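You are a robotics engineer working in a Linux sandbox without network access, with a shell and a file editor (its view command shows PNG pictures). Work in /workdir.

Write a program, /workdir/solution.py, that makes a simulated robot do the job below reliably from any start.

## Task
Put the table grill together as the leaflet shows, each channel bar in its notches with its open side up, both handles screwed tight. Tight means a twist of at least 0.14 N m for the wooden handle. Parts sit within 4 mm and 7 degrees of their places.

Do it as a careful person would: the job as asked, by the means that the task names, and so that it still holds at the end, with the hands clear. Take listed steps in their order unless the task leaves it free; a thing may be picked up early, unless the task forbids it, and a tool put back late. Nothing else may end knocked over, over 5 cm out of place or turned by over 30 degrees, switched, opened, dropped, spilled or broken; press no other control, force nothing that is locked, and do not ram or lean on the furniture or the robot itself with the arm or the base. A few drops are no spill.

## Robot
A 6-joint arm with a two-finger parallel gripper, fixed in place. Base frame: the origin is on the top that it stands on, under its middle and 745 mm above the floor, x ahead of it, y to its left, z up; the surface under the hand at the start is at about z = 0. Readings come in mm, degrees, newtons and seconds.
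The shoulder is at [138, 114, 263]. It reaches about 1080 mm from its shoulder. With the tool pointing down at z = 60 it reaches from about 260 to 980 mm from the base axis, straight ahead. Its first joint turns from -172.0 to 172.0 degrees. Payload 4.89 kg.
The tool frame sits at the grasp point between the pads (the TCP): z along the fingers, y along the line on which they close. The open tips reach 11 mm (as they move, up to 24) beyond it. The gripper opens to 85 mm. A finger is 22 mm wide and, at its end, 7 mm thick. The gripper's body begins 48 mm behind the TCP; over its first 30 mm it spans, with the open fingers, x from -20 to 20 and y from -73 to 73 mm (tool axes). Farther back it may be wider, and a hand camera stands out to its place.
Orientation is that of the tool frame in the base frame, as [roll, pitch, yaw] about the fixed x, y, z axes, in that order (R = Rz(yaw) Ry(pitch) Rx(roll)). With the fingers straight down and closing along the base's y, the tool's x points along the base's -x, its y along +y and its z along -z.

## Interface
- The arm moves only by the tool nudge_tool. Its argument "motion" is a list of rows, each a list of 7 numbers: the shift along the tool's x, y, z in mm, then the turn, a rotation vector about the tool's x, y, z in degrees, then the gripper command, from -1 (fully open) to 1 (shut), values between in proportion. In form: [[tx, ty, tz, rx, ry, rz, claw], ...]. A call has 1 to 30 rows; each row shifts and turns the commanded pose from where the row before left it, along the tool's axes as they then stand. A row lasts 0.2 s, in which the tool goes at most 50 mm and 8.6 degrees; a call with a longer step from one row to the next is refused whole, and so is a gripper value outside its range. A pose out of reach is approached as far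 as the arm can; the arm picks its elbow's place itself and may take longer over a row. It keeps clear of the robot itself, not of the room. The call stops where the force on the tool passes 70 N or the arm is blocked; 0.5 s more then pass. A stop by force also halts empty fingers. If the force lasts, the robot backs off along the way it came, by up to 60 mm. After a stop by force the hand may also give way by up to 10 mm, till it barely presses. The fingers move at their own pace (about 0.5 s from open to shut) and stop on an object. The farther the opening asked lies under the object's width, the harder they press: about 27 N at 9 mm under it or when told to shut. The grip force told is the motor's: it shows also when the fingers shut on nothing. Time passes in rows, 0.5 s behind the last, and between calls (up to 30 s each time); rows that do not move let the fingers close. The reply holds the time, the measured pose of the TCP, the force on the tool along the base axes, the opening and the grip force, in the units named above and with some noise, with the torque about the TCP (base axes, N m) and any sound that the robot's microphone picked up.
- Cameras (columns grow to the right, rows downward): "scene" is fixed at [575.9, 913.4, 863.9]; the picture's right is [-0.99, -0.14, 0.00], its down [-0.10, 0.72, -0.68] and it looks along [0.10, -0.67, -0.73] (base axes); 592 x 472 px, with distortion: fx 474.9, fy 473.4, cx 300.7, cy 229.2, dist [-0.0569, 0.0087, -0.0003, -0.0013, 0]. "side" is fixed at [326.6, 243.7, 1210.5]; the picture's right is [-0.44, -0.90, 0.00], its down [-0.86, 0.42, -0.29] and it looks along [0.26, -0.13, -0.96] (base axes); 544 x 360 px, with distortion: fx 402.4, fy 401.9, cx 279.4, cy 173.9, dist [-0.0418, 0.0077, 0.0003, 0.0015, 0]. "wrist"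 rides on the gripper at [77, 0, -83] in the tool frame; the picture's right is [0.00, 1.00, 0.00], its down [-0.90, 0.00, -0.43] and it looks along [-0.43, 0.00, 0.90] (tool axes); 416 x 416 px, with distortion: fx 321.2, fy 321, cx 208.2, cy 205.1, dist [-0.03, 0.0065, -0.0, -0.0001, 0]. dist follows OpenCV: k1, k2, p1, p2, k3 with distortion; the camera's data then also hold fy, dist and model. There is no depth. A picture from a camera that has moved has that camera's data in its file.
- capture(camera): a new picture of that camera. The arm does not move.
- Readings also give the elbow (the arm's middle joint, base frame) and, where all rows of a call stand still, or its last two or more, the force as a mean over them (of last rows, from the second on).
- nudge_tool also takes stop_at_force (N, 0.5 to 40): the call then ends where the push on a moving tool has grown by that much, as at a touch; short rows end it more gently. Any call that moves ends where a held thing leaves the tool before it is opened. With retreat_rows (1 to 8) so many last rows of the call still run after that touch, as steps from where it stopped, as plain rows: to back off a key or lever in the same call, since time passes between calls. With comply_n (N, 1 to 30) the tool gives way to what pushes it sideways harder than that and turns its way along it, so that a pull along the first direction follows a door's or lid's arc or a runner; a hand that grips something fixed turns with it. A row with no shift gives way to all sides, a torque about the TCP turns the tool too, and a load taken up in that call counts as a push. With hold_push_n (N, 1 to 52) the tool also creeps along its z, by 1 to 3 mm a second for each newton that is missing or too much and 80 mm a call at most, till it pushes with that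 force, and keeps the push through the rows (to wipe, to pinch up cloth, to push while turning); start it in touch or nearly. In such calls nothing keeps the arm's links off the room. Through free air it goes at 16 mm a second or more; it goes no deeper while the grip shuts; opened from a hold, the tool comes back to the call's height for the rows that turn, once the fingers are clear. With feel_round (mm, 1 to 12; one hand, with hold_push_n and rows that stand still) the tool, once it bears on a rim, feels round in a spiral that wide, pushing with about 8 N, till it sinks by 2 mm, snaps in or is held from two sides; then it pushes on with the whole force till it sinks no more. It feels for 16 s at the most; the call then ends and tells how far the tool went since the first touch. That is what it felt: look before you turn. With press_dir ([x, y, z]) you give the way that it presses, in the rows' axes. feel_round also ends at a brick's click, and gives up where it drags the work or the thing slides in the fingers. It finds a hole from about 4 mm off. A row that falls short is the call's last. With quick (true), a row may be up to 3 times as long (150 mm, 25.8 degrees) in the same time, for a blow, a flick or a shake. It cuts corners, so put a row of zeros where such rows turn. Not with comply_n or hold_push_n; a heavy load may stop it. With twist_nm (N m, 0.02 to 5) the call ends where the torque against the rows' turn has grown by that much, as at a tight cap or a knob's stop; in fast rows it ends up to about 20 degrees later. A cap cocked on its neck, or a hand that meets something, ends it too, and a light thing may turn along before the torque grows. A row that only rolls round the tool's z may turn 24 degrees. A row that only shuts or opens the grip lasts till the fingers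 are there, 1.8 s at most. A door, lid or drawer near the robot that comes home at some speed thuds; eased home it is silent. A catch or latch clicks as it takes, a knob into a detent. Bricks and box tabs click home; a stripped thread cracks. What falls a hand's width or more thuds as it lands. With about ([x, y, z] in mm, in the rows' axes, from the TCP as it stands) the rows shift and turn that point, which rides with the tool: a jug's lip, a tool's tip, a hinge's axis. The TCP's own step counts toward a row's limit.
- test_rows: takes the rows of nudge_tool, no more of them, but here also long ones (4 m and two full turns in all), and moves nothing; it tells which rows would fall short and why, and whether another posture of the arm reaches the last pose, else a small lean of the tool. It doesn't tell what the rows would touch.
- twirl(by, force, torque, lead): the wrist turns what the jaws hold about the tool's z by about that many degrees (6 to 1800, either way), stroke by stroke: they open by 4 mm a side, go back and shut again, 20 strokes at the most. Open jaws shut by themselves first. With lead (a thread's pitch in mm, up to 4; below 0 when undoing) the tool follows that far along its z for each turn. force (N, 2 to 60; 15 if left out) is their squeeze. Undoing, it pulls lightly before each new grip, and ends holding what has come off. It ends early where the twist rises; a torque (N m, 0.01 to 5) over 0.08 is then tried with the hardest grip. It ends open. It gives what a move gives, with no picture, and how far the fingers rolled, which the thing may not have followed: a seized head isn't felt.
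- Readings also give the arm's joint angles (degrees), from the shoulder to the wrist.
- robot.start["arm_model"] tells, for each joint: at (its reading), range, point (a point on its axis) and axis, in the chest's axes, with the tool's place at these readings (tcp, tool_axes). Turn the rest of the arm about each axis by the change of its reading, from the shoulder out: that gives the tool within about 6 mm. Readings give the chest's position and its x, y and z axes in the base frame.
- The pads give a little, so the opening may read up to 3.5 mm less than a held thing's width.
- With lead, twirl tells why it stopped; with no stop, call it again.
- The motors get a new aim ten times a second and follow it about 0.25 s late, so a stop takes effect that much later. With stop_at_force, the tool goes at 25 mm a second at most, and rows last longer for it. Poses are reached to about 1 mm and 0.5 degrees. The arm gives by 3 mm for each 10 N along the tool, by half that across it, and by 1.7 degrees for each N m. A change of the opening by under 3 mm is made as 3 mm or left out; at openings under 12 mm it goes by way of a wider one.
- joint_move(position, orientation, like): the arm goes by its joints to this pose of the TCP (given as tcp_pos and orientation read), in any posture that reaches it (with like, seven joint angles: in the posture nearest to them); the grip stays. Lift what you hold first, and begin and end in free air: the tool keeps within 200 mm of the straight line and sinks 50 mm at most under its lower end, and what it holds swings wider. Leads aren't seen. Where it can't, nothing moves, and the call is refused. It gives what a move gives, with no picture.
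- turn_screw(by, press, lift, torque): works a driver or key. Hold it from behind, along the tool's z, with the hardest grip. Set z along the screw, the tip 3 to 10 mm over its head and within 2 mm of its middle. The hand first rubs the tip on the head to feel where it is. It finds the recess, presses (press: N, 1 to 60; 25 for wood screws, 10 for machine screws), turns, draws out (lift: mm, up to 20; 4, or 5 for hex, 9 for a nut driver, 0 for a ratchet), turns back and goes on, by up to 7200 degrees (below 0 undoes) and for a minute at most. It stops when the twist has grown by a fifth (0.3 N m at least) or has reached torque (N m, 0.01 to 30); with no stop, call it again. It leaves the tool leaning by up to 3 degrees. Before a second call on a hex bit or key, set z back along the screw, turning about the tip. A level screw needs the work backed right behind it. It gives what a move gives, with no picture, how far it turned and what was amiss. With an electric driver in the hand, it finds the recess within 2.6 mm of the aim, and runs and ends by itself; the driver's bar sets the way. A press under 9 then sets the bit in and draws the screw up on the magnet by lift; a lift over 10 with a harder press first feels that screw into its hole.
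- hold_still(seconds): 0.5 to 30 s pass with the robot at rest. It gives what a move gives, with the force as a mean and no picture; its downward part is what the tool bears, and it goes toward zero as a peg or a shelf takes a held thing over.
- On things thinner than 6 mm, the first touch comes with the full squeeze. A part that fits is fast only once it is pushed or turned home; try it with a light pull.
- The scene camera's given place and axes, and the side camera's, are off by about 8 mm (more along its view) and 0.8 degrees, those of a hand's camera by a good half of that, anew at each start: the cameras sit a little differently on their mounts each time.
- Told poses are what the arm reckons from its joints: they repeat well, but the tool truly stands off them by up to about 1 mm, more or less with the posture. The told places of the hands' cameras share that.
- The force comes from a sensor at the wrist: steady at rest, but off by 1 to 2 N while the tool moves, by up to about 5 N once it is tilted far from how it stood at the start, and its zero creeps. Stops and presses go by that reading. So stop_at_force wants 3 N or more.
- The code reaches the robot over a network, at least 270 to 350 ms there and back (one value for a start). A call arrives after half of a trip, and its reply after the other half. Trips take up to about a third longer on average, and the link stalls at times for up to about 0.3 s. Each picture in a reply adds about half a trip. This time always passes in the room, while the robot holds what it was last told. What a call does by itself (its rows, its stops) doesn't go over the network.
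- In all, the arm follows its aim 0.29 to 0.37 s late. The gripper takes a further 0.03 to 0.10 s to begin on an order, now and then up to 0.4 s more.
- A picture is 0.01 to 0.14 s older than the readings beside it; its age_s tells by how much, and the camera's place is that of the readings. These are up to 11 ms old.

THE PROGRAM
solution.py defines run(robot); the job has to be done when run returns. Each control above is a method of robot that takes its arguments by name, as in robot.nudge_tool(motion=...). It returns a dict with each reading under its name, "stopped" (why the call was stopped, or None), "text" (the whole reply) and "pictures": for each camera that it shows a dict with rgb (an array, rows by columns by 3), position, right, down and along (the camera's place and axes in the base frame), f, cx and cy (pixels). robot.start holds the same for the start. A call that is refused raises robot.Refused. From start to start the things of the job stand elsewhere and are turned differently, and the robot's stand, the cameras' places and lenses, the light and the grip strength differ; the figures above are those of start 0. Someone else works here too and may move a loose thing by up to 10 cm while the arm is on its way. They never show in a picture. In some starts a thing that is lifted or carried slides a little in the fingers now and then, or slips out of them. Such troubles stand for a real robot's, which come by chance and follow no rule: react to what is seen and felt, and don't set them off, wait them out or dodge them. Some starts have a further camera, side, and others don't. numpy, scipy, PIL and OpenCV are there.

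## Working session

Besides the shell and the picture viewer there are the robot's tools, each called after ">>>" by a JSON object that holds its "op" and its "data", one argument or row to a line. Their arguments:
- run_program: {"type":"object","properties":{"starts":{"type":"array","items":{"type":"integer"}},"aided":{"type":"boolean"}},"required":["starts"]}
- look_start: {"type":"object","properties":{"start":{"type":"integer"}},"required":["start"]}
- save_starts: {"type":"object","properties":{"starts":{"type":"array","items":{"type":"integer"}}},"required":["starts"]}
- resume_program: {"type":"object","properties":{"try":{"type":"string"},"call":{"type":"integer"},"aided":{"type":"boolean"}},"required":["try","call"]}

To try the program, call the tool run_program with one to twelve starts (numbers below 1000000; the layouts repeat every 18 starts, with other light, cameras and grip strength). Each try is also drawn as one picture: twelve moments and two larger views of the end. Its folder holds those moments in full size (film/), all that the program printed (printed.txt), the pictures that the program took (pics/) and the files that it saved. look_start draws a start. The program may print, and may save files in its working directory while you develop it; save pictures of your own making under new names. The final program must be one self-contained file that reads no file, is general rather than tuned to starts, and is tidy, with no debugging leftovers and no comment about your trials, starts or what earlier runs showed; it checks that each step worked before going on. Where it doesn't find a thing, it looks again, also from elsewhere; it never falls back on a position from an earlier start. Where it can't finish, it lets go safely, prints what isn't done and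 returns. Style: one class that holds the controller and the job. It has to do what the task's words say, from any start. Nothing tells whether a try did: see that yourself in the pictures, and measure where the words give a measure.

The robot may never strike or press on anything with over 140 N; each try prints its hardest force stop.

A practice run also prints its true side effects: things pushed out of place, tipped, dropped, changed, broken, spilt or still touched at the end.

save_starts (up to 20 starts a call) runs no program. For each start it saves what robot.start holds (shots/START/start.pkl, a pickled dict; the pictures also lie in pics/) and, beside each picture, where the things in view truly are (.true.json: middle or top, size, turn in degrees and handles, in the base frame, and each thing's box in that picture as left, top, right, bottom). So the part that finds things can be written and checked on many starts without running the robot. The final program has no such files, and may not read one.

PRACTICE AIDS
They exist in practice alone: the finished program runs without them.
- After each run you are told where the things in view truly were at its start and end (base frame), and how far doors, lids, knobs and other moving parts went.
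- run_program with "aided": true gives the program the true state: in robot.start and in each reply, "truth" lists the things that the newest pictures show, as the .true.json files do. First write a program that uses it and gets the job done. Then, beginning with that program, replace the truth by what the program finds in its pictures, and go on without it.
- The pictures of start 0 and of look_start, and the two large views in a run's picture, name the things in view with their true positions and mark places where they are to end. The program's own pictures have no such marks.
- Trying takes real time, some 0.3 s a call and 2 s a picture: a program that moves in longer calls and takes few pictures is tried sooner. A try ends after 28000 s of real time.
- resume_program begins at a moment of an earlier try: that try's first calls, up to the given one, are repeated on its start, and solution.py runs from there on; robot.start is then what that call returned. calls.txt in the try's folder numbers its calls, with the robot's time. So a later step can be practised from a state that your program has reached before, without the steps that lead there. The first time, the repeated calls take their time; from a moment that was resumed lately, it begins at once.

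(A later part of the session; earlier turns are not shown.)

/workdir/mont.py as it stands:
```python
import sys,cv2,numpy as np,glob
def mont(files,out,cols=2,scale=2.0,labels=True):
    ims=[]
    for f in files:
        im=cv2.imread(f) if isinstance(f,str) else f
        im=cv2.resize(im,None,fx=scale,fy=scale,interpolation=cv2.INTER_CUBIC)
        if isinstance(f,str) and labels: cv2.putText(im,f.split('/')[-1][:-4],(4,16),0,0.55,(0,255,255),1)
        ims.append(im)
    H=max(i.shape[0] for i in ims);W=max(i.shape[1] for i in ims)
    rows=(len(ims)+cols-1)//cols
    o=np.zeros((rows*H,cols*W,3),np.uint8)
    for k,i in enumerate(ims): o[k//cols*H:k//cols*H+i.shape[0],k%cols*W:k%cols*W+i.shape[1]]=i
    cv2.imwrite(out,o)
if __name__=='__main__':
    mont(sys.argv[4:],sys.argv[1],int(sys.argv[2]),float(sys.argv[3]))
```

View /workdir/v/a.png

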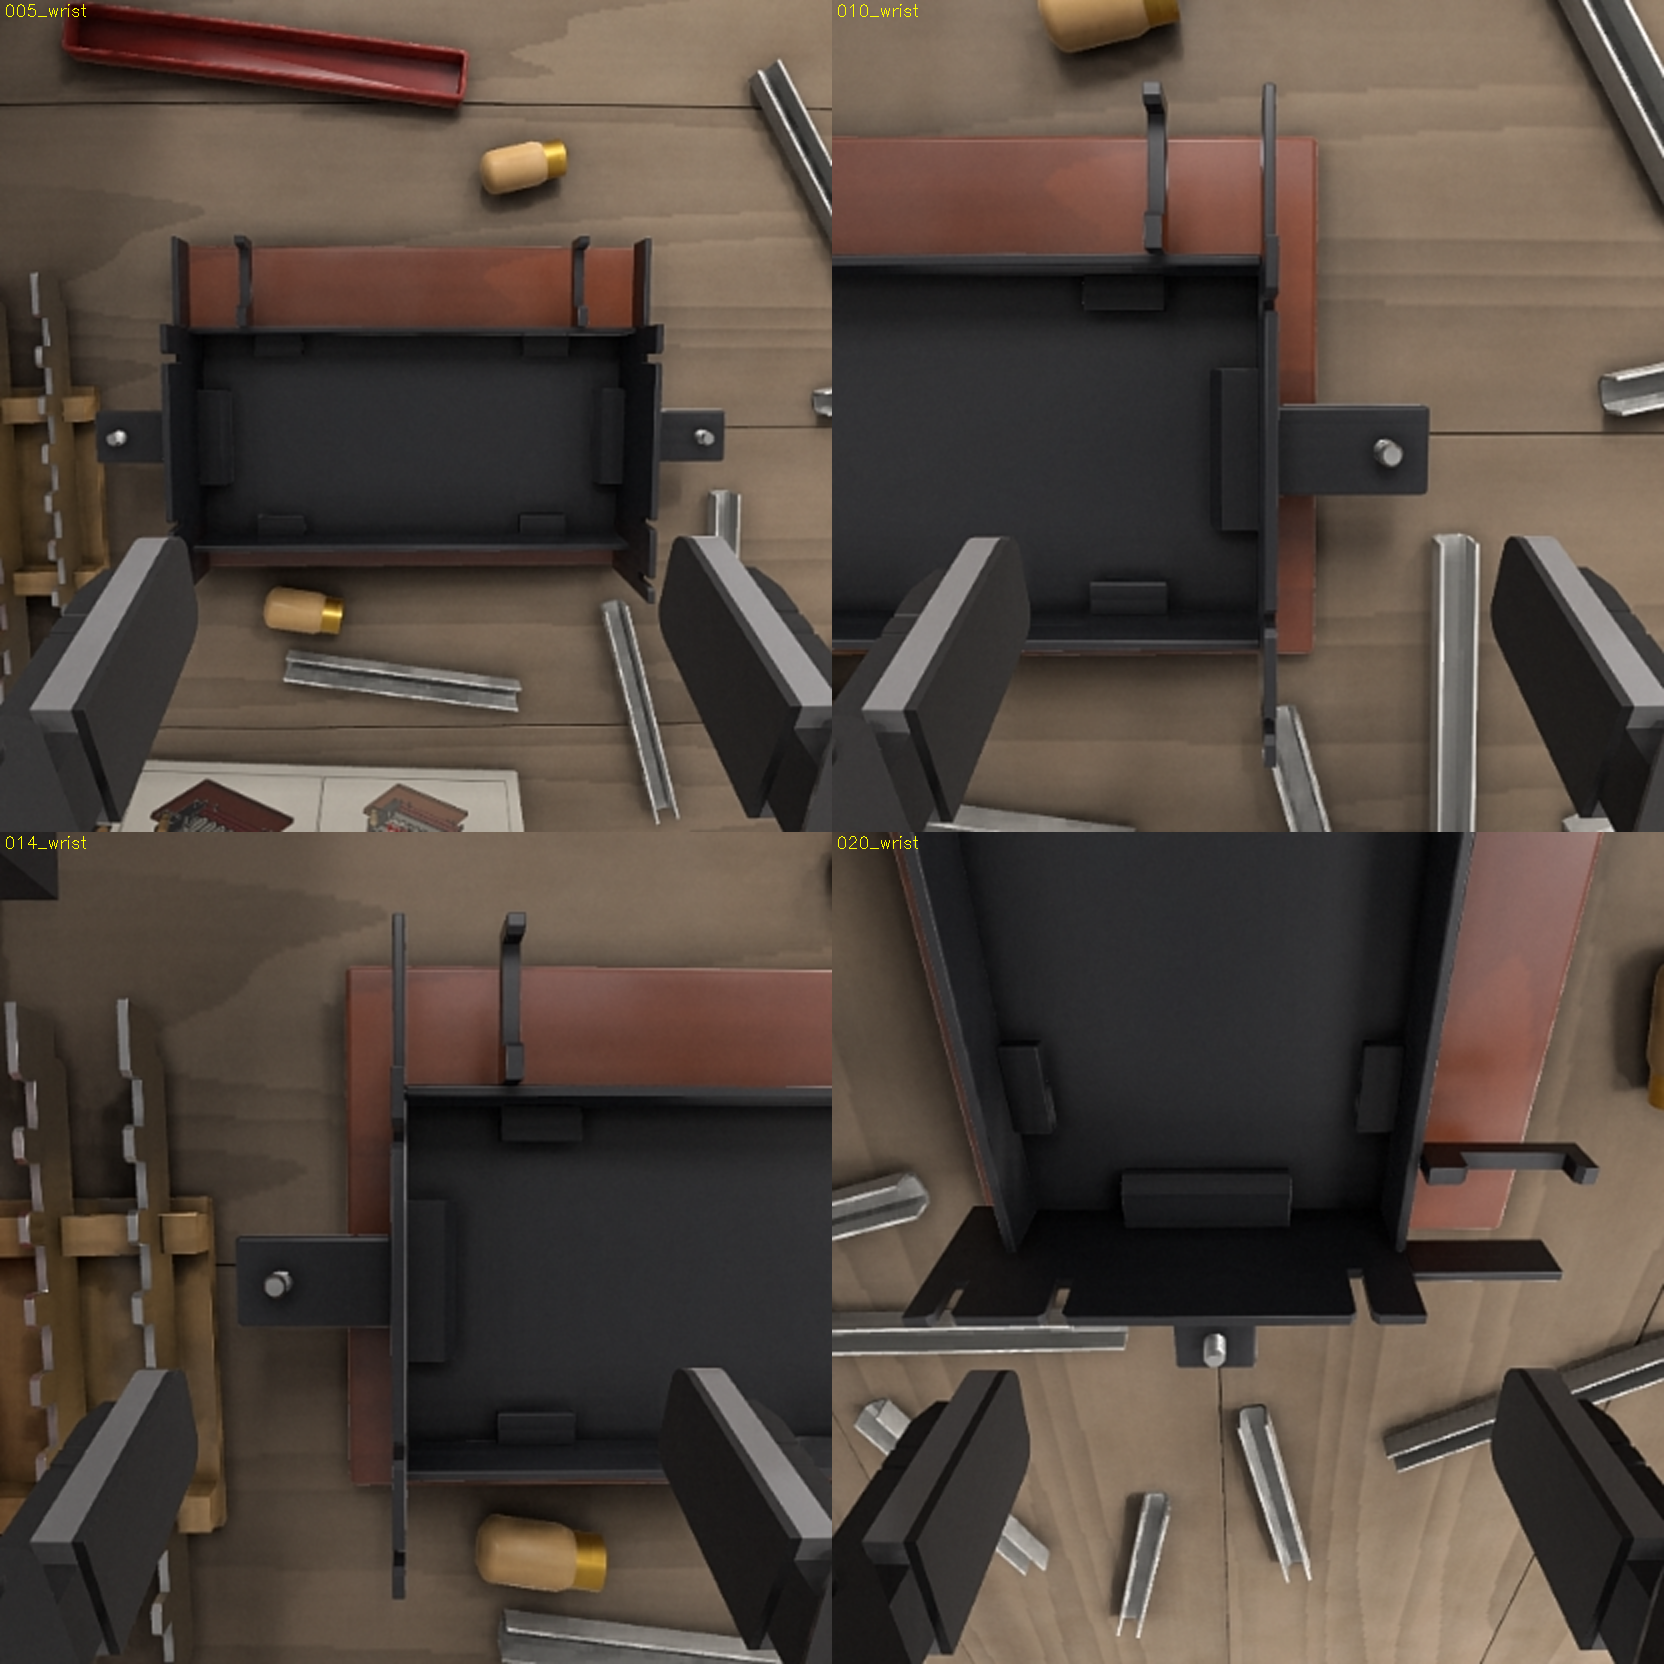

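View /workdir/v/b.png

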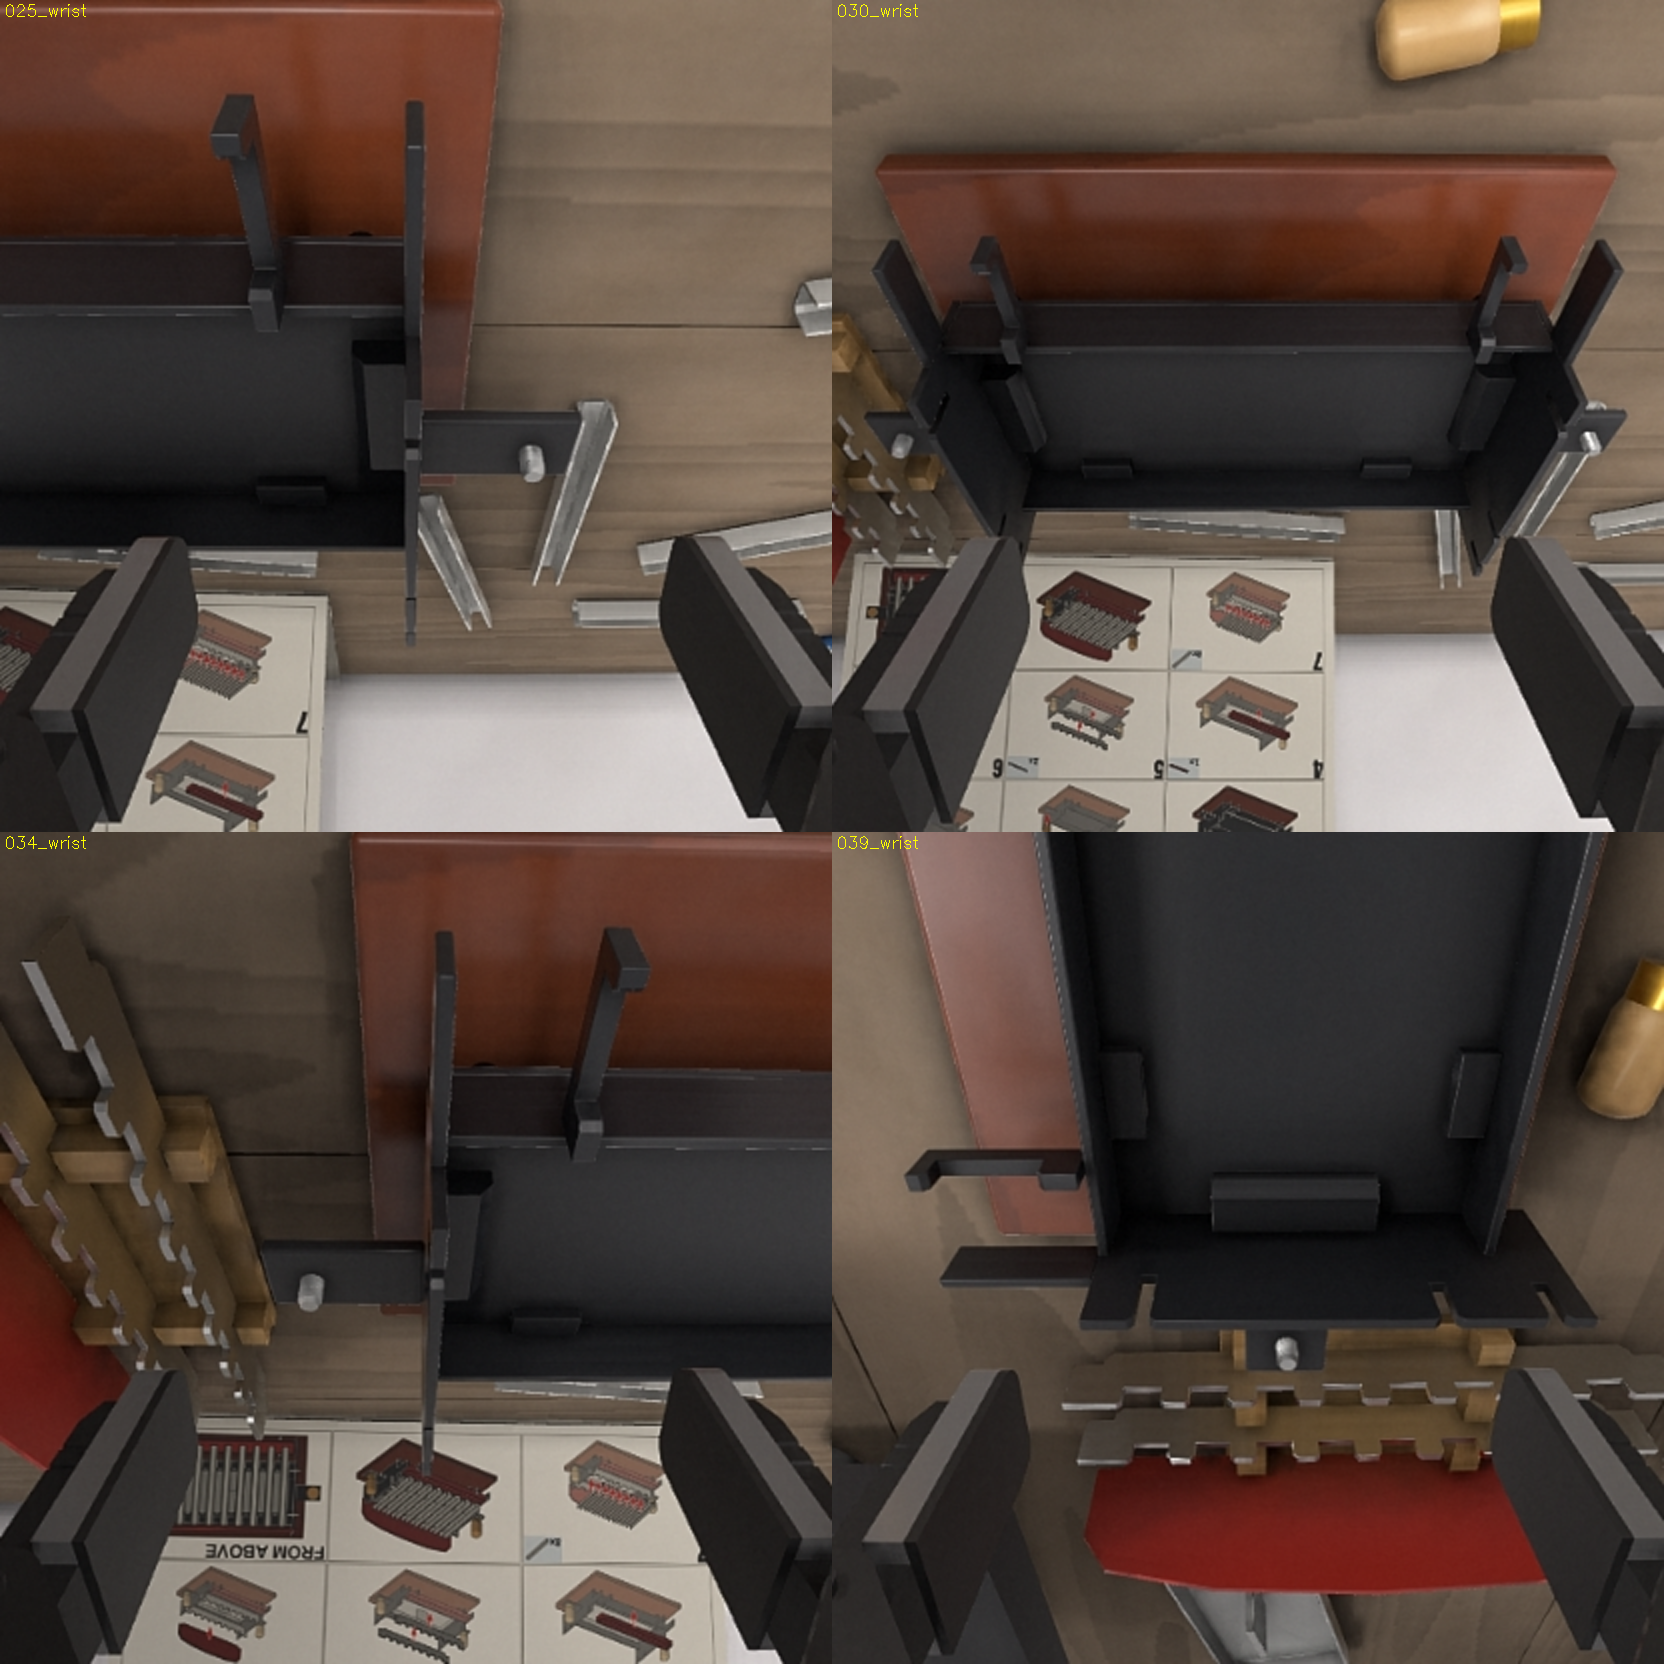

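View /workdir/v/c.png

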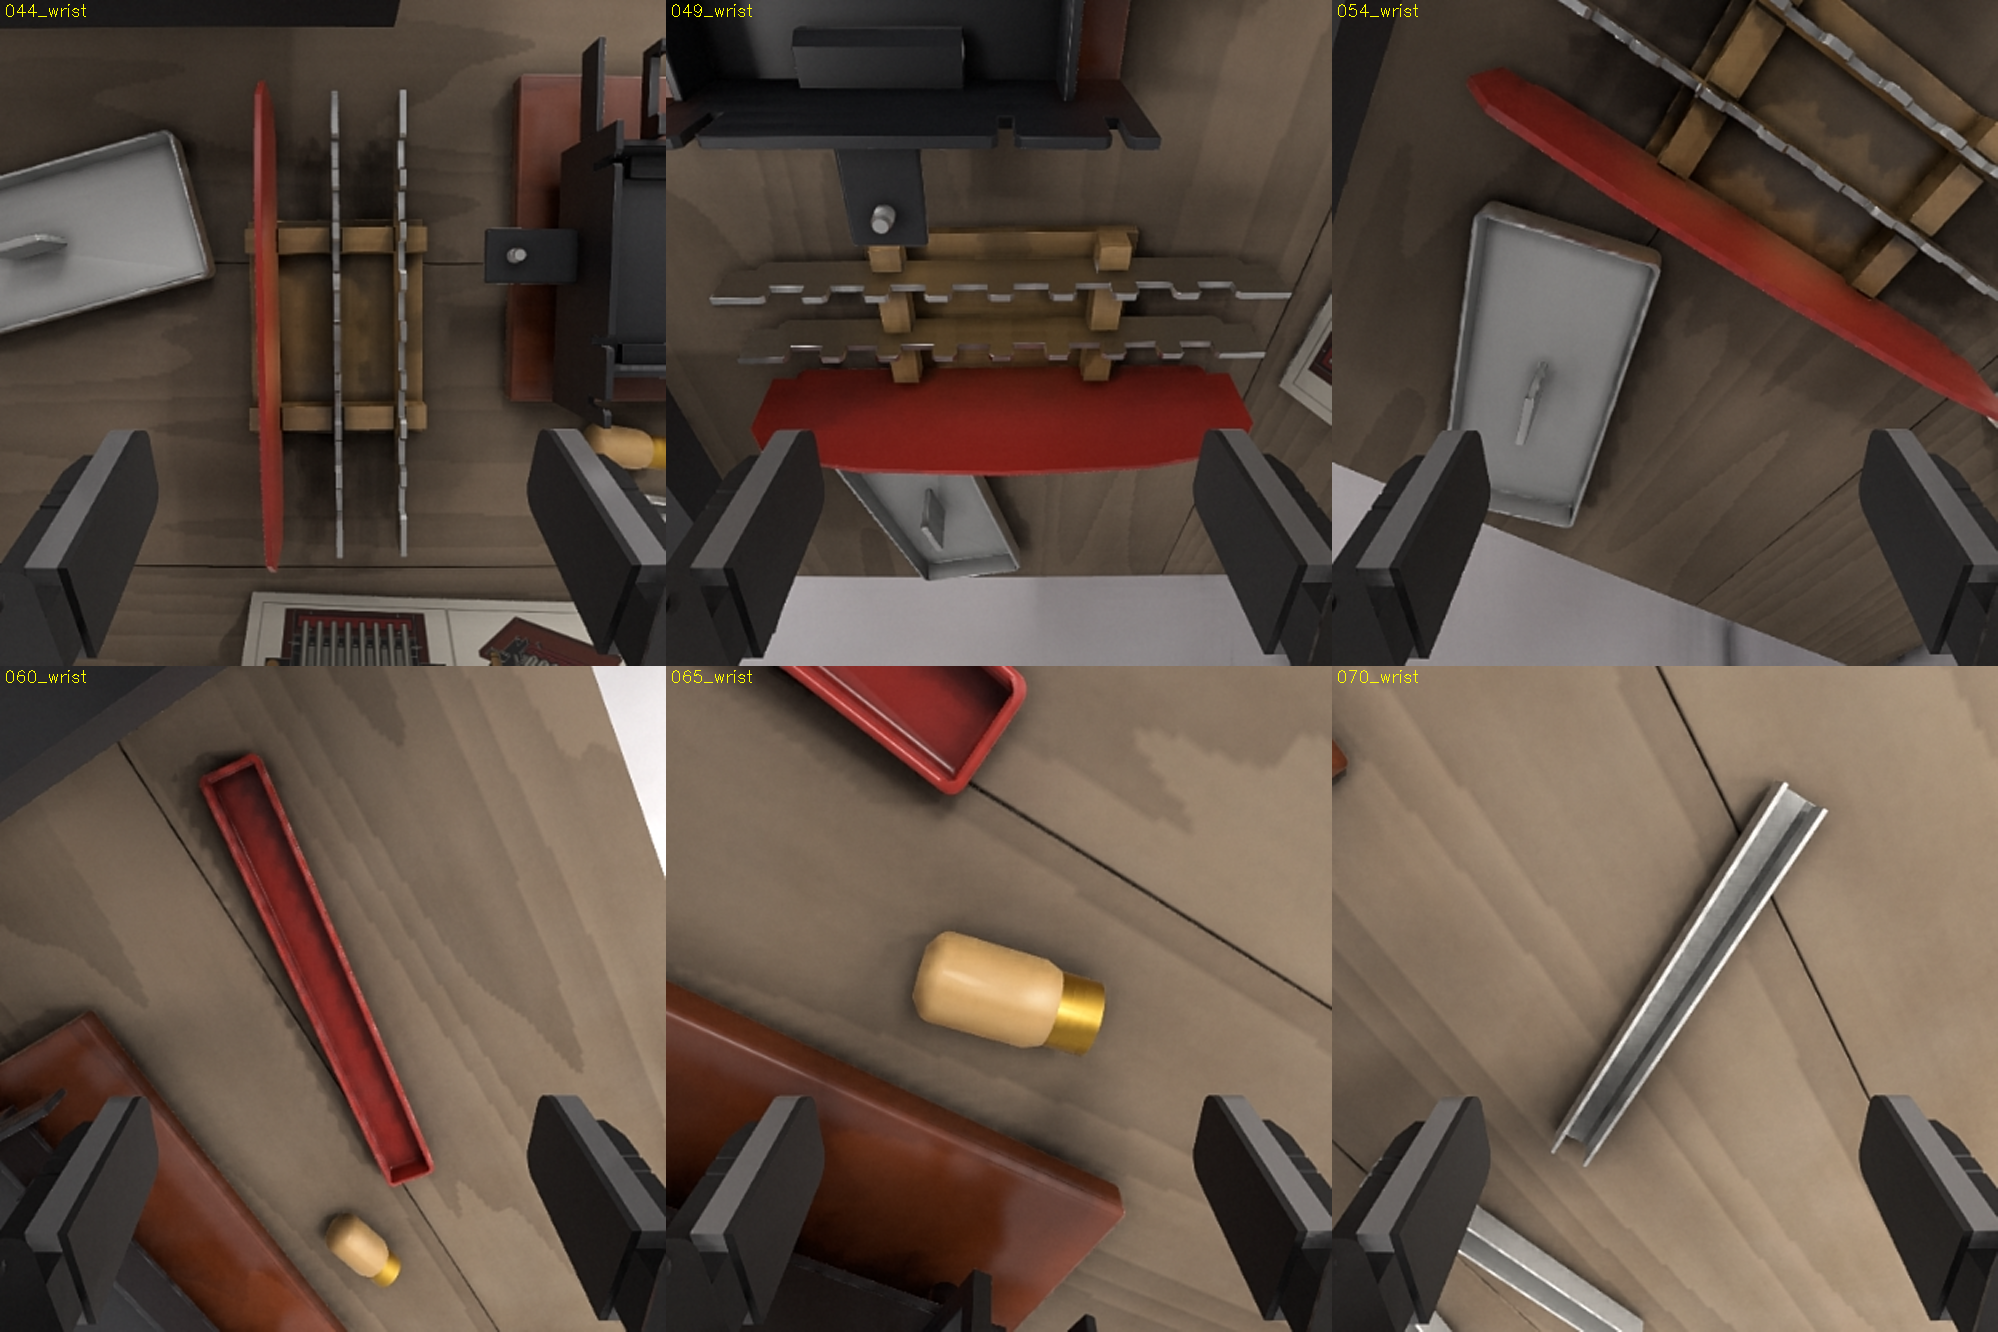

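View /workdir/runs/004_start1/film.png

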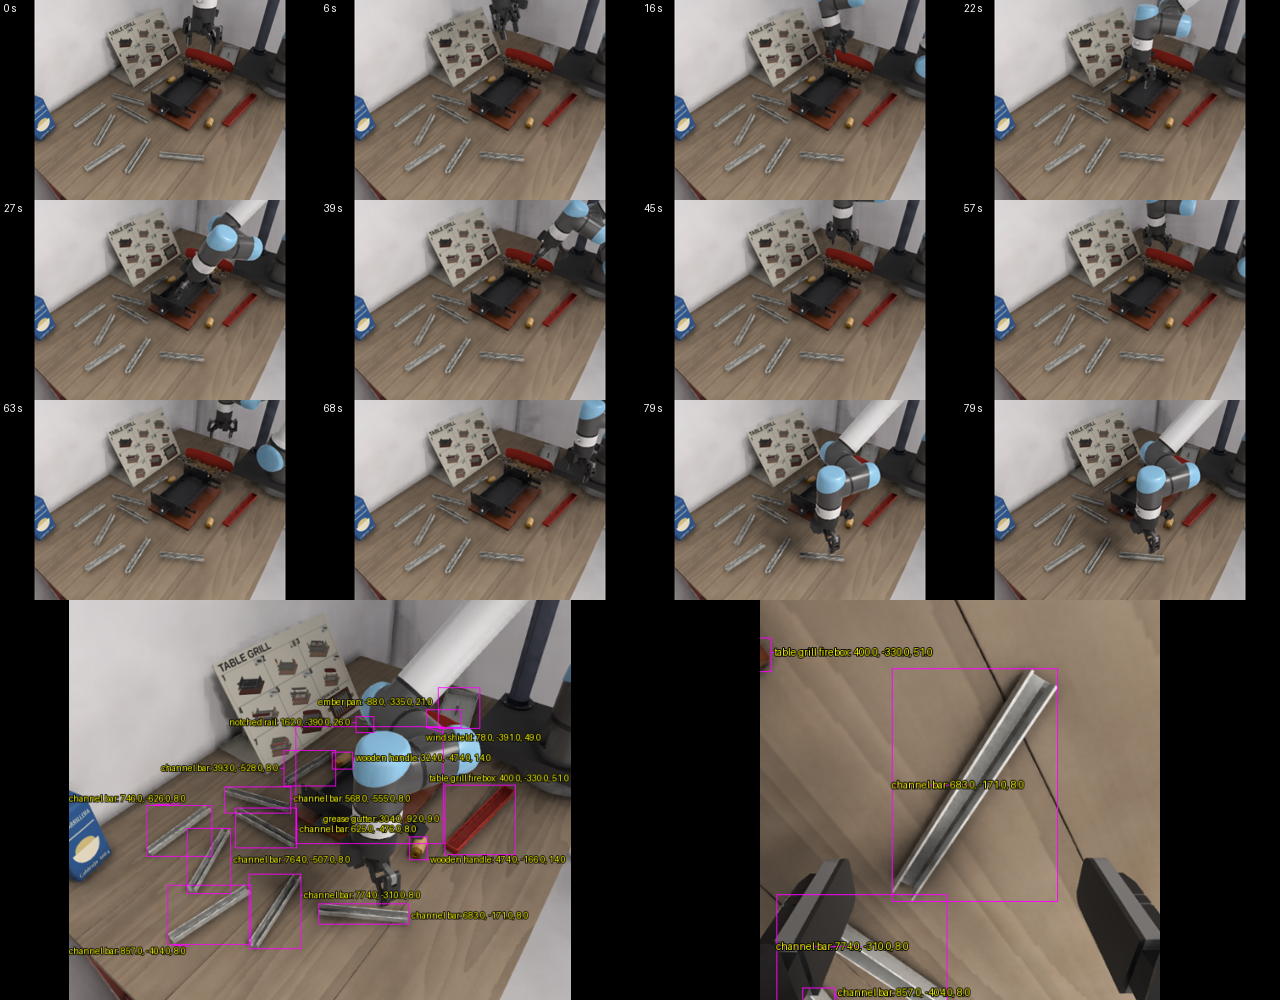

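```bash
cd /workdir; ls runs/004_start1/film; cat > kin0.py <<'E'
import pickle,numpy as np,json,glob
for i in range(18):
    d=pickle.load(open(f'shots/{i}/start.pkl','rb'))
    m=d['arm_model']
    th={}
    for f in glob.glob(f'shots/{i}/pics/*.true.json'):
        for t in json.load(open(f))['things']: th[(t['name'],tuple(t['centre']))]=t
    s=''
    for t in th.values():
        c=np.array(t['centre'][:2])-[60,0]
        r=np.hypot(*c)
        a=np.radians(t['yaw']); ax=np.array([-np.sin(a),np.cos(a)])
        if r>915: s+=f"{t['name'].split()[-1]} r{r:.0f} ang{np.degrees(np.arccos(abs(ax@c/r))):.0f}; "
        if r<330: s+=f"[{t['name'].split()[-1]} {t['centre'][:2]}] "
    w=d['pictures']['wrist']
    print(i,d['chest position'],m['point'][0],round(w['f']),w['rgb'].shape[:2],s)
E
python3 kin0.py
```

```text
00_0s.png
01_6s.png
02_16s.png
03_22s.png
04_27s.png
05_39s.png
06_45s.png
07_57s.png
08_63s.png
09_68s.png
10_79s.png
11_79s.png
0 [0.1, -0.0, 262.9] [60.0, 0.0, 0.0] 321 (416, 416) [shield [354.0, -134.0]] bar r918 ang8; bar r1052 ang70; bar r993 ang32; [handle [305.0, 161.0]] 
1 [0.0, -0.1, 263.1] [60.0, 0.0, 0.0] 321 (416, 416) [gutter [304.0, -92.0]] bar r929 ang41; 
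2 [-0.0, -0.1, 263.0] [60.0, 0.0, 0.0] 321 (416, 416) bar r927 ang37; bar r929 ang33; 
3 [0.1, -0.1, 262.9] [60.0, 0.0, 0.0] 321 (416, 416) [gutter [362.0, -49.0]] bar r965 ang51; bar r970 ang40; 
4 [0.0, -0.1, 262.9] [60.0, 0.0, 0.0] 321 (416, 416) bar r939 ang13; bar r960 ang24; bar r1049 ang45; 
5 [0.1, -0.1, 263.1] [60.0, 0.0, 0.0] 321 (416, 416) pan r950 ang15; [bar [295.0, -181.0]] [bar [232.0, -115.0]] [handle [156.0, -251.0]] 
6 [-0.1, -0.0, 263.0] [60.0, 0.0, 0.0] 321 (416, 416) bar r943 ang64; bar r916 ang15; 
7 [0.2, 0.0, 262.8] [60.0, 0.0, 0.0] 321 (416, 416) pan r967 ang6; [bar [84.0, -287.0]] [bar [274.0, -75.0]] [bar [348.0, -155.0]] [handle [182.0, -194.0]] 
8 [0.0, 0.1, 263.0] [60.0, 0.0, 0.0] 321 (416, 416) [pan [249.0, -208.0]] [gutter [293.0, 129.0]] 
9 [-0.1, 0.2, 262.9] [60.0, 0.0, 0.0] 321 (416, 416) bar r942 ang69; [handle [309.0, -165.0]] 
10 [0.0, -0.1, 263.2] [60.0, 0.0, 0.0] 321 (416, 416) [pan [114.0, -316.0]] bar r928 ang40; bar r1043 ang23; handle r988 ang26; [handle [386.0, -37.0]] 
11 [-0.2, 0.0, 263.1] [60.0, 0.0, 0.0] 321 (416, 416) [pan [293.0, -206.0]] [rail [388.0, -29.0]] [rail [359.0, -59.0]] [shield [329.0, -88.0]] bar r963 ang86; [handle [224.0, 226.0]] 
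12 [0.1, -0.0, 263.1] [60.0, 0.0, 0.0] 321 (416, 416) bar r943 ang38; bar r1034 ang25; [handle [362.0, -114.0]] 
13 [-0.0, -0.0, 263.1] [60.0, 0.0, 0.0] 321 (416, 416) bar r975 ang44; bar r953 ang8; bar r972 ang46; [handle [376.0, -20.0]] 
14 [0.1, -0.0, 262.9] [60.0, 0.0, 0.0] 321 (416, 416) [pan [99.0, -325.0]] [shield [222.0, -285.0]] bar r928 ang49; bar r1029 ang63; [handle [363.0, 29.0]] 
15 [0.0, 0.0, 263.1] [60.0, 0.0, 0.0] 321 (416, 416) [pan [58.0, -309.0]] bar r995 ang35; bar r961 ang61; bar r1001 ang28; 
16 [0.0, 0.1, 263.1] [60.0, 0.0, 0.0] 321 (416, 416) [gutter [293.0, 229.0]] 
17 [-0.1, 0.0, 262.9] [60.0, 0.0, 0.0] 321 (416, 416) [pan [73.0, -298.0]] [gutter [322.0, -83.0]] bar r919 ang24; bar r921 ang6; bar r969 ang27; bar r1016 ang45; 
```

```bash
cd /workdir; mkdir -p dev; cat > dev/x.py <<'E'
import numpy as np, pickle
from scipy.spatial.transform import Rotation as Rot

CAM_P=np.array([77.,0,-83]); CAM_R=np.array([[0,1,0],[-0.902,0,-0.432],[-0.432,0,0.902]]).T
def down(az,tilt=0,side=0):
    a=np.radians(az); R=np.array([[-np.cos(a),-np.sin(a),0],[-np.sin(a),np.cos(a),0],[0,0,-1]]).T
    return R@Rot.from_euler('y',-tilt,degrees=True).as_matrix()@Rot.from_euler('x',side,degrees=True).as_matrix()
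class X:
    def __init__(s,robot):
        s.r=robot; s.last=robot.start; s.claw=-1; s.log=[]
    def pose(s):
        return np.array(s.last['tcp_pos'],float),Rot.from_euler('xyz',s.last['orientation'],degrees=True).as_matrix()
    def rows(s,p0,R0,p,R,step=45,ang=8):
        rv=Rot.from_matrix(R0.T@R).as_rotvec()
        n=int(max(1,np.ceil(np.linalg.norm(p-p0)/step),np.ceil(np.degrees(np.linalg.norm(rv))/ang)))
        rows=[];Rc=R0
        for i in range(n):
            rows.append([float(v) for v in list(Rc.T@(p-p0)/n)+list(np.degrees(rv)/n)+[s.claw]])
            Rc=Rc@Rot.from_rotvec(rv/n).as_matrix()
        return rows
    def move(s,p,R=None,step=45,**kw):
        p=np.array(p,float)
        p0,R0=s.pose()
        if R is None: R=R0
        rows=s.rows(p0,R0,p,R,step)
        for i in range(0,len(rows),30):
            s.last=s.r.nudge_tool(motion=rows[i:i+30],**kw)
        q,Q=s.pose()
        print('move',np.round(p,1),'err',np.round(q-p,1),np.round(np.degrees(Rot.from_matrix(R.T@Q).as_rotvec()),2),s.last['stopped'],s.last['t'],s.last['joint angles'],'F',s.last['contact_force'],'gap',s.last['finger_gap'])
        if np.linalg.norm(q-p)>5: print('   ',repr(s.last['text'][:300]))
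    def grip(s,w,n=3):
        s.claw=float(np.clip(1-2*w/85,-1,1))
        s.last=s.r.nudge_tool(motion=[[0,0,0,0,0,0,s.claw]]*n)
        print('grip',w,s.last['finger_gap'],s.last['finger_force'],s.last['t'],s.last['contact_force'],s.last['tcp_pos'])
    def look(s,target,dist,az,el):
        a,e=np.radians(az),np.radians(el)
        al=np.array([np.cos(a)*np.cos(e),np.sin(a)*np.cos(e),-np.sin(e)])
        dn=np.array([np.cos(a)*np.sin(e),np.sin(a)*np.sin(e),np.cos(e)])
        rt=np.cross(dn,al)
        R=Rot.from_matrix(np.array([rt,dn,al]).T@CAM_R.T).as_matrix()
        return np.array(target)-dist*al-R@CAM_P,R
    def snap(s,name,cam='wrist'):
        r=s.r.capture(camera=cam)
        s.log.append((name,r,s.last))
    def via(s,p,R,h=200):
        p0,R0=s.pose()
        h=max(p0[2],p[2],h)
        if h-p0[2]>2: s.move([p0[0],p0[1],h],R0)
        s.move([p[0],p[1],h],R)
        if h-p[2]>2: s.move(p,R)
    def go(s,t,d,az,el,name,h=200):
        p,R=s.look(t,d,az,el)
        s.via(p,R,h); s.snap(name)
    def save(s): pickle.dump(s.log,open('log.pkl','wb'))
E
cat > dev/e1.py <<'E'
def run(robot):
    x=X(robot)
    print(robot.start['pictures']['side']['position'])
    x.move([200,-400,280],down(-90))
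    p0,R0=x.pose()
    for az in (15,-165,-90,-60):
      for z in (200,):
        for tilt in (0,25):
            p=np.array([-88,-335,z]);R=down(az,tilt)
            r=robot.test_rows(motion=x.rows(p0,R0,p,R))
            print(az,z,tilt,{k:v for k,v in r.items() if k!='truth'})
    x.move([400,-400,280],down(-90))
    # leaflet
    for i,(cx,cz) in enumerate([(400,190),(280,190),(160,190),(400,100),(280,100),(160,100)]):
        x.go([cx,-610-cz*0.6,cz],230,-90,40,f'leaf{i}')
    x.via(np.array([450,-330,280]),down(-90))
    for w in (85,40,20,10,0):
        x.grip(w); x.snap(f'g{w}')
    x.grip(85)
    # gripper seen from the scene camera
    c=robot.start['pictures']['scene']; print(c['position'],c['along'])
    x.save()
E
cat dev/x.py dev/e1.py > solution.py
```

```text
(no output)
```

>>> {"op": "run_program", "data": {
  "starts": [1],
  "aided": true
}}

```text
start 1: the program ran to its end; ended at 41 s after 37 calls; force stops 0; side effects: none; picture: runs/005_start1/film.png
truly, at the start (base frame, mm): table grill firebox middle [400.0, -330.0, 51.0], turned -180.0 degrees; ember pan middle [-88.0, -335.0, 21.0], turned -165.0 degrees; grease gutter middle [304.0, -92.0, 9.0], turned -7.0 degrees; notched rail middle [162.0, -390.0, 26.0], turned -89.0 degrees; notched rail middle [120.0, -390.0, 26.0], turned -89.0 degrees; wind shield middle [78.0, -391.0, 49.0], turned -89.0 degrees; channel bar middle [683.0, -171.0, 8.0], turned -150.0 degrees; channel bar middle [774.0, -310.0, 8.0], turned -79.0 degrees; channel bar middle [857.0, -404.0, 8.0], turned -102.0 degrees; channel bar middle [746.0, -626.0, 8.0], turned 89.0 degrees; channel bar middle [625.0, -476.0, 8.0], turned 1.0 degrees; channel bar middle [764.0, -507.0,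 8.0], turned -68.0 degrees; channel bar middle [393.0, -528.0, 8.0], turned 82.0 degrees; channel bar middle [568.0, -555.0, 8.0], turned -165.0 degrees; wooden handle middle [474.0, -166.0, 14.0], turned -167.0 degrees; wooden handle middle [324.0, -474.0, 14.0], turned 172.0 degrees
truly, at the end (base frame, mm): table grill firebox middle [400.0, -330.0, 51.0], turned -180.0 degrees; ember pan middle [-88.0, -335.0, 21.0], turned -165.0 degrees; grease gutter middle [304.0, -92.0, 9.0], turned -7.0 degrees; notched rail middle [162.0, -390.0, 26.0], turned -89.0 degrees; notched rail middle [120.0, -390.0, 26.0], turned -89.0 degrees; wind shield middle [78.0, -391.0, 49.0], turned -89.0 degrees; channel bar middle [683.0, -171.0, 8.0], turned -150.0 degrees; channel bar middle [774.0, -310.0, 8.0], turned -79.0 degrees; channel bar middle [857.0, -404.0, 8.0], turned -102.0 degrees; channel bar middle [746.0, -626.0, 8.0], turned 89.0 degrees; channel bar middle [625.0, -476.0, 8.0], turned 1.0 degrees; channel bar middle [764.0, -507.0, 8.0], turned -68.0 degrees; channel bar middle [393.0, -528.0, 8.0], turned 82.0 degrees; channel bar middle [568.0, -555.0, 8.0], turned -165.0 degrees; wooden handle middle [474.0, -166.0, 14.0], turned -167.0 degrees; wooden handle middle [324.0, -474.0, 14.0], turned 172.0 degrees
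; short by 27.0 mm and 3.0 degrees; no clear posture reaches the last pose from here; it does with the tool turned by [14.0, -24.0, 13.0] degrees about the base axes)", 'would fall short': "row 3, 4, 5, 6, 7 (row 3: the arm would meet the robot's body; short by 27.0 mm and 3.0 degrees; no clear posture reaches the last pose from here; it does with the tool turned by [14.0, -24.0, 13.0] degrees about the base axes)", 'pictures': {}}
move [ 400. -400.  280.] err [ 0.2  0.3 -1.7] [0.4 0.1 0.1] None 7.5 [-64.2, 7.1, 0.0, 107.6, 114.5, 90.3, 25.9] F [-0.2, 0.2, 0.2] gap 85.3
move [ 400.2 -399.7  294.1] err [0.  0.1 1. ] [-0.2 -0.1  0. ] None 8.6 [-64.3, 6.1, 0.0, 106.1, 112.1, 90.1, 25.7] F [-0.1, -0.3, -0.4] gap 85.3
move [ 400.  -652.2  294.1] err [ 0.   0.  -0.4] [-0.14  0.31 -0.09] None 10.8 [-70.4, 26.4, 0.0, 89.0, 138.2, 97.8, 18.0] F [-0.1, -0.4, -1.1] gap 85.3
move [ 280.  -652.2  294.1] err [0.4 0.  0.7] [ 0.18 -0.39 -0.27] None 12.8 [-81.2, 19.9, 0.0, 99.1, 143.5, 93.8, 7.8] F [0.4, -0.5, -0.5] gap 85.3
move [ 160.  -652.2  294.8] err [ 0.1  0.  -0.7] [-0.24 -0.09 -0.09] None 14.8 [-93.7, 15.8, 0.0, 104.7, 144.9, 88.3, -3.5] F [0.2, -0.3, -0.8] gap 85.3
move [ 400.  -598.2  294.1] err [ 0.9 -0.8 -0.3] [0.27 0.01 0.36] None 17.4 [-68.4, 20.9, 0.0, 97.1, 140.8, 99.0, 20.2] F [-0.3, -0.4, -1.0] gap 85.3
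move [ 400.  -598.2  204.1] err [-0.5 -0.1  0.7] [-0.08  0.11 -0.18] None 18.7 [-68.6, 27.6, 0.0, 102.7, 153.0, 98.5, 19.5] F [-0.1, -0.5, -0.1] gap 85.3
move [ 280.  -598.2  204.8] err [ 0.2  0.5 -0.6] [-0.28  0.11 -0.18] None 20.7 [-80.5, 21.5, 0.0, 112.8, 158.4, 93.6, 8.5] F [-0.1, -0.5, -1.0] gap 85.3
move [ 160.  -598.2  204.2] err [-0.6  0.7  0.7] [-0.04  0.11  0.36] None 22.7 [-94.0, 17.5, 0.0, 118.8, 160.6, 88.3, -3.3] F [0.0, -0.4, -0.7] gap 85.3
move [ 159.4 -597.5  280. ] err [ 0.5 -0.4  0.3] [ 0.2 -0.  -0. ] None 24.5 [-93.9, 10.3, 0.0, 114.1, 148.6, 88.5, -3.2] F [0.0, 0.0, -1.3] gap 85.3
move [ 450. -330.  280.] err [ 0.   0.6 -1.8] [ 0.4 -0.4  0.1] None 27.3 [-55.2, 5.1, 0.0, 110.0, 115.2, 90.5, 35.0] F [-0.1, 0.1, -0.3] gap 85.3
grip 85 85.3 0.0 28.8 [0.1, 0.0, 0.3] [449.9, -329.9, 277.9]
grip 40 40.9 0.1 31.2 [0.1, 0.0, 0.1] [449.9, -329.9, 277.9]
grip 20 20.0 0.0 33.4 [0.1, 0.0, 0.2] [449.9, -329.9, 277.8]
grip 10 9.6 0.1 35.6 [0.2, -0.2, 0.1] [449.9, -329.9, 277.8]
grip 0 0.0 25.4 37.8 [-0.1, -0.3, -0.1] [449.9, -329.9, 277.8]
grip 85 85.3 0.0 40.4 [-0.1, 0.2, 0.2] [449.9, -329.9, 277.7]
[1123.2   76.7  767.3] [-0.5857 -0.4447 -0.6776]
```

```bash
cd /workdir; head -11 runs/005_start1/printed.txt | cut -c1-330;  F=($(ls runs/005_start1/pics/*wrist.png | tail -n +2)); python3 - <<E
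import cv2
from mont import mont
F="${F[@]}".split()
mont([cv2.rotate(cv2.imread(f),cv2.ROTATE_180)[100:] for f in F[:6]],'v/a.png',3,1.6)
mont(F[6:],'v/b.png',5,0.9)
E
```

```text
[ 630.5 -646.8 1151. ]
move [ 200. -400.  280.] err [-0.1 -0.1  0.4] [-0.3 -0.   0.1] None 3.3 [-89.3, -7.5, 0.0, 121.8, 114.3, 89.7, 0.8] F [0.2, -0.3, -0.2] gap 85.3
15 200 0 {'stopped': None, 'text': "would fall short: row 6, 7, 8, 9, 10, 11, 12, 13, 14 (row 6: the arm would meet the robot's body; short by 16.0 mm and 6.0 degrees; no clear posture reaches the last pose from here; it does with the tool turned by [-26.0, 15.0, 0.0] degrees about the base axes)", 'would fall short': "row 6, 7,
15 200 25 {'stopped': None, 'text': "would fall short: row 4, 5, 6, 7, 8, 9, 10, 11, 12, 13, 14 (row 4: the arm would meet the robot's body; short by 6.0 mm and 2.0 degrees; no clear posture reaches the last pose from here)", 'would fall short': "row 4, 5, 6, 7, 8, 9, 10, 11, 12, 13, 14 (row 4: the arm would meet the robot's bod
-165 200 0 {'stopped': None, 'text': "would fall short: row 4, 5, 6, 7, 8, 9, 10 (row 4: the arm would meet the robot's body; short by 8.0 mm and 2.0 degrees; no clear posture reaches the last pose from here; it does with the tool turned by [-26.0, 15.0, 0.0] degrees about the base axes)", 'would fall short': "row 4, 5, 6, 7, 8,
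-165 200 25 {'stopped': None, 'text': "would fall short: row 6, 7, 8, 9, 10 (row 6: the arm would meet the robot's body; short by 10.0 mm and 3.0 degrees; no clear posture reaches the last pose from here; it does with the tool turned by [13.0, 25.0, -9.0] degrees about the base axes)", 'would fall short': "row 6, 7, 8, 9, 10 (ro
-90 200 0 {'stopped': None, 'text': "would fall short: row 3, 4, 5, 6, 7 (row 3: the arm would meet the robot's body; short by 16.0 mm and 0.0 degrees; no clear posture reaches the last pose from here)", 'would fall short': "row 3, 4, 5, 6, 7 (row 3: the arm would meet the robot's body; short by 16.0 mm and 0.0 degrees; no clear
-90 200 25 {'stopped': None, 'text': "would fall short: row 3, 4, 5, 6, 7 (row 3: the arm would meet the robot's body; short by 14.0 mm and 1.0 degrees; no clear posture reaches the last pose from here; it does with the tool turned by [0.0, 14.0, -6.0] degrees about the base axes)", 'would fall short': "row 3, 4, 5, 6, 7 (row 3:
-60 200 0 {'stopped': None, 'text': "would fall short: row 3, 4, 5, 6, 7 (row 3: the arm would meet the robot's body; short by 16.0 mm and 2.0 degrees; no clear posture reaches the last pose from here)", 'would fall short': "row 3, 4, 5, 6, 7 (row 3: the arm would meet the robot's body; short by 16.0 mm and 2.0 degrees; no clear
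-60 200 25 {'stopped': None, 'text': "would fall short: row 3, 4, 5, 6, 7 (row 3: the arm would meet the robot's body; short by 27.0 mm and 3.0 degrees; no clear posture reaches the last pose from here; it does with the tool turned by [14.0, -24.0, 13.0] degrees about the base axes)", 'would fall short': "row 3, 4, 5, 6, 7 (row 
move [ 400. -400.  280.] err [ 0.2  0.3 -1.7] [0.4 0.1 0.1] None 7.5 [-64.2, 7.1, 0.0, 107.6, 114.5, 90.3, 25.9] F [-0.2, 0.2, 0.2] gap 85.3
```

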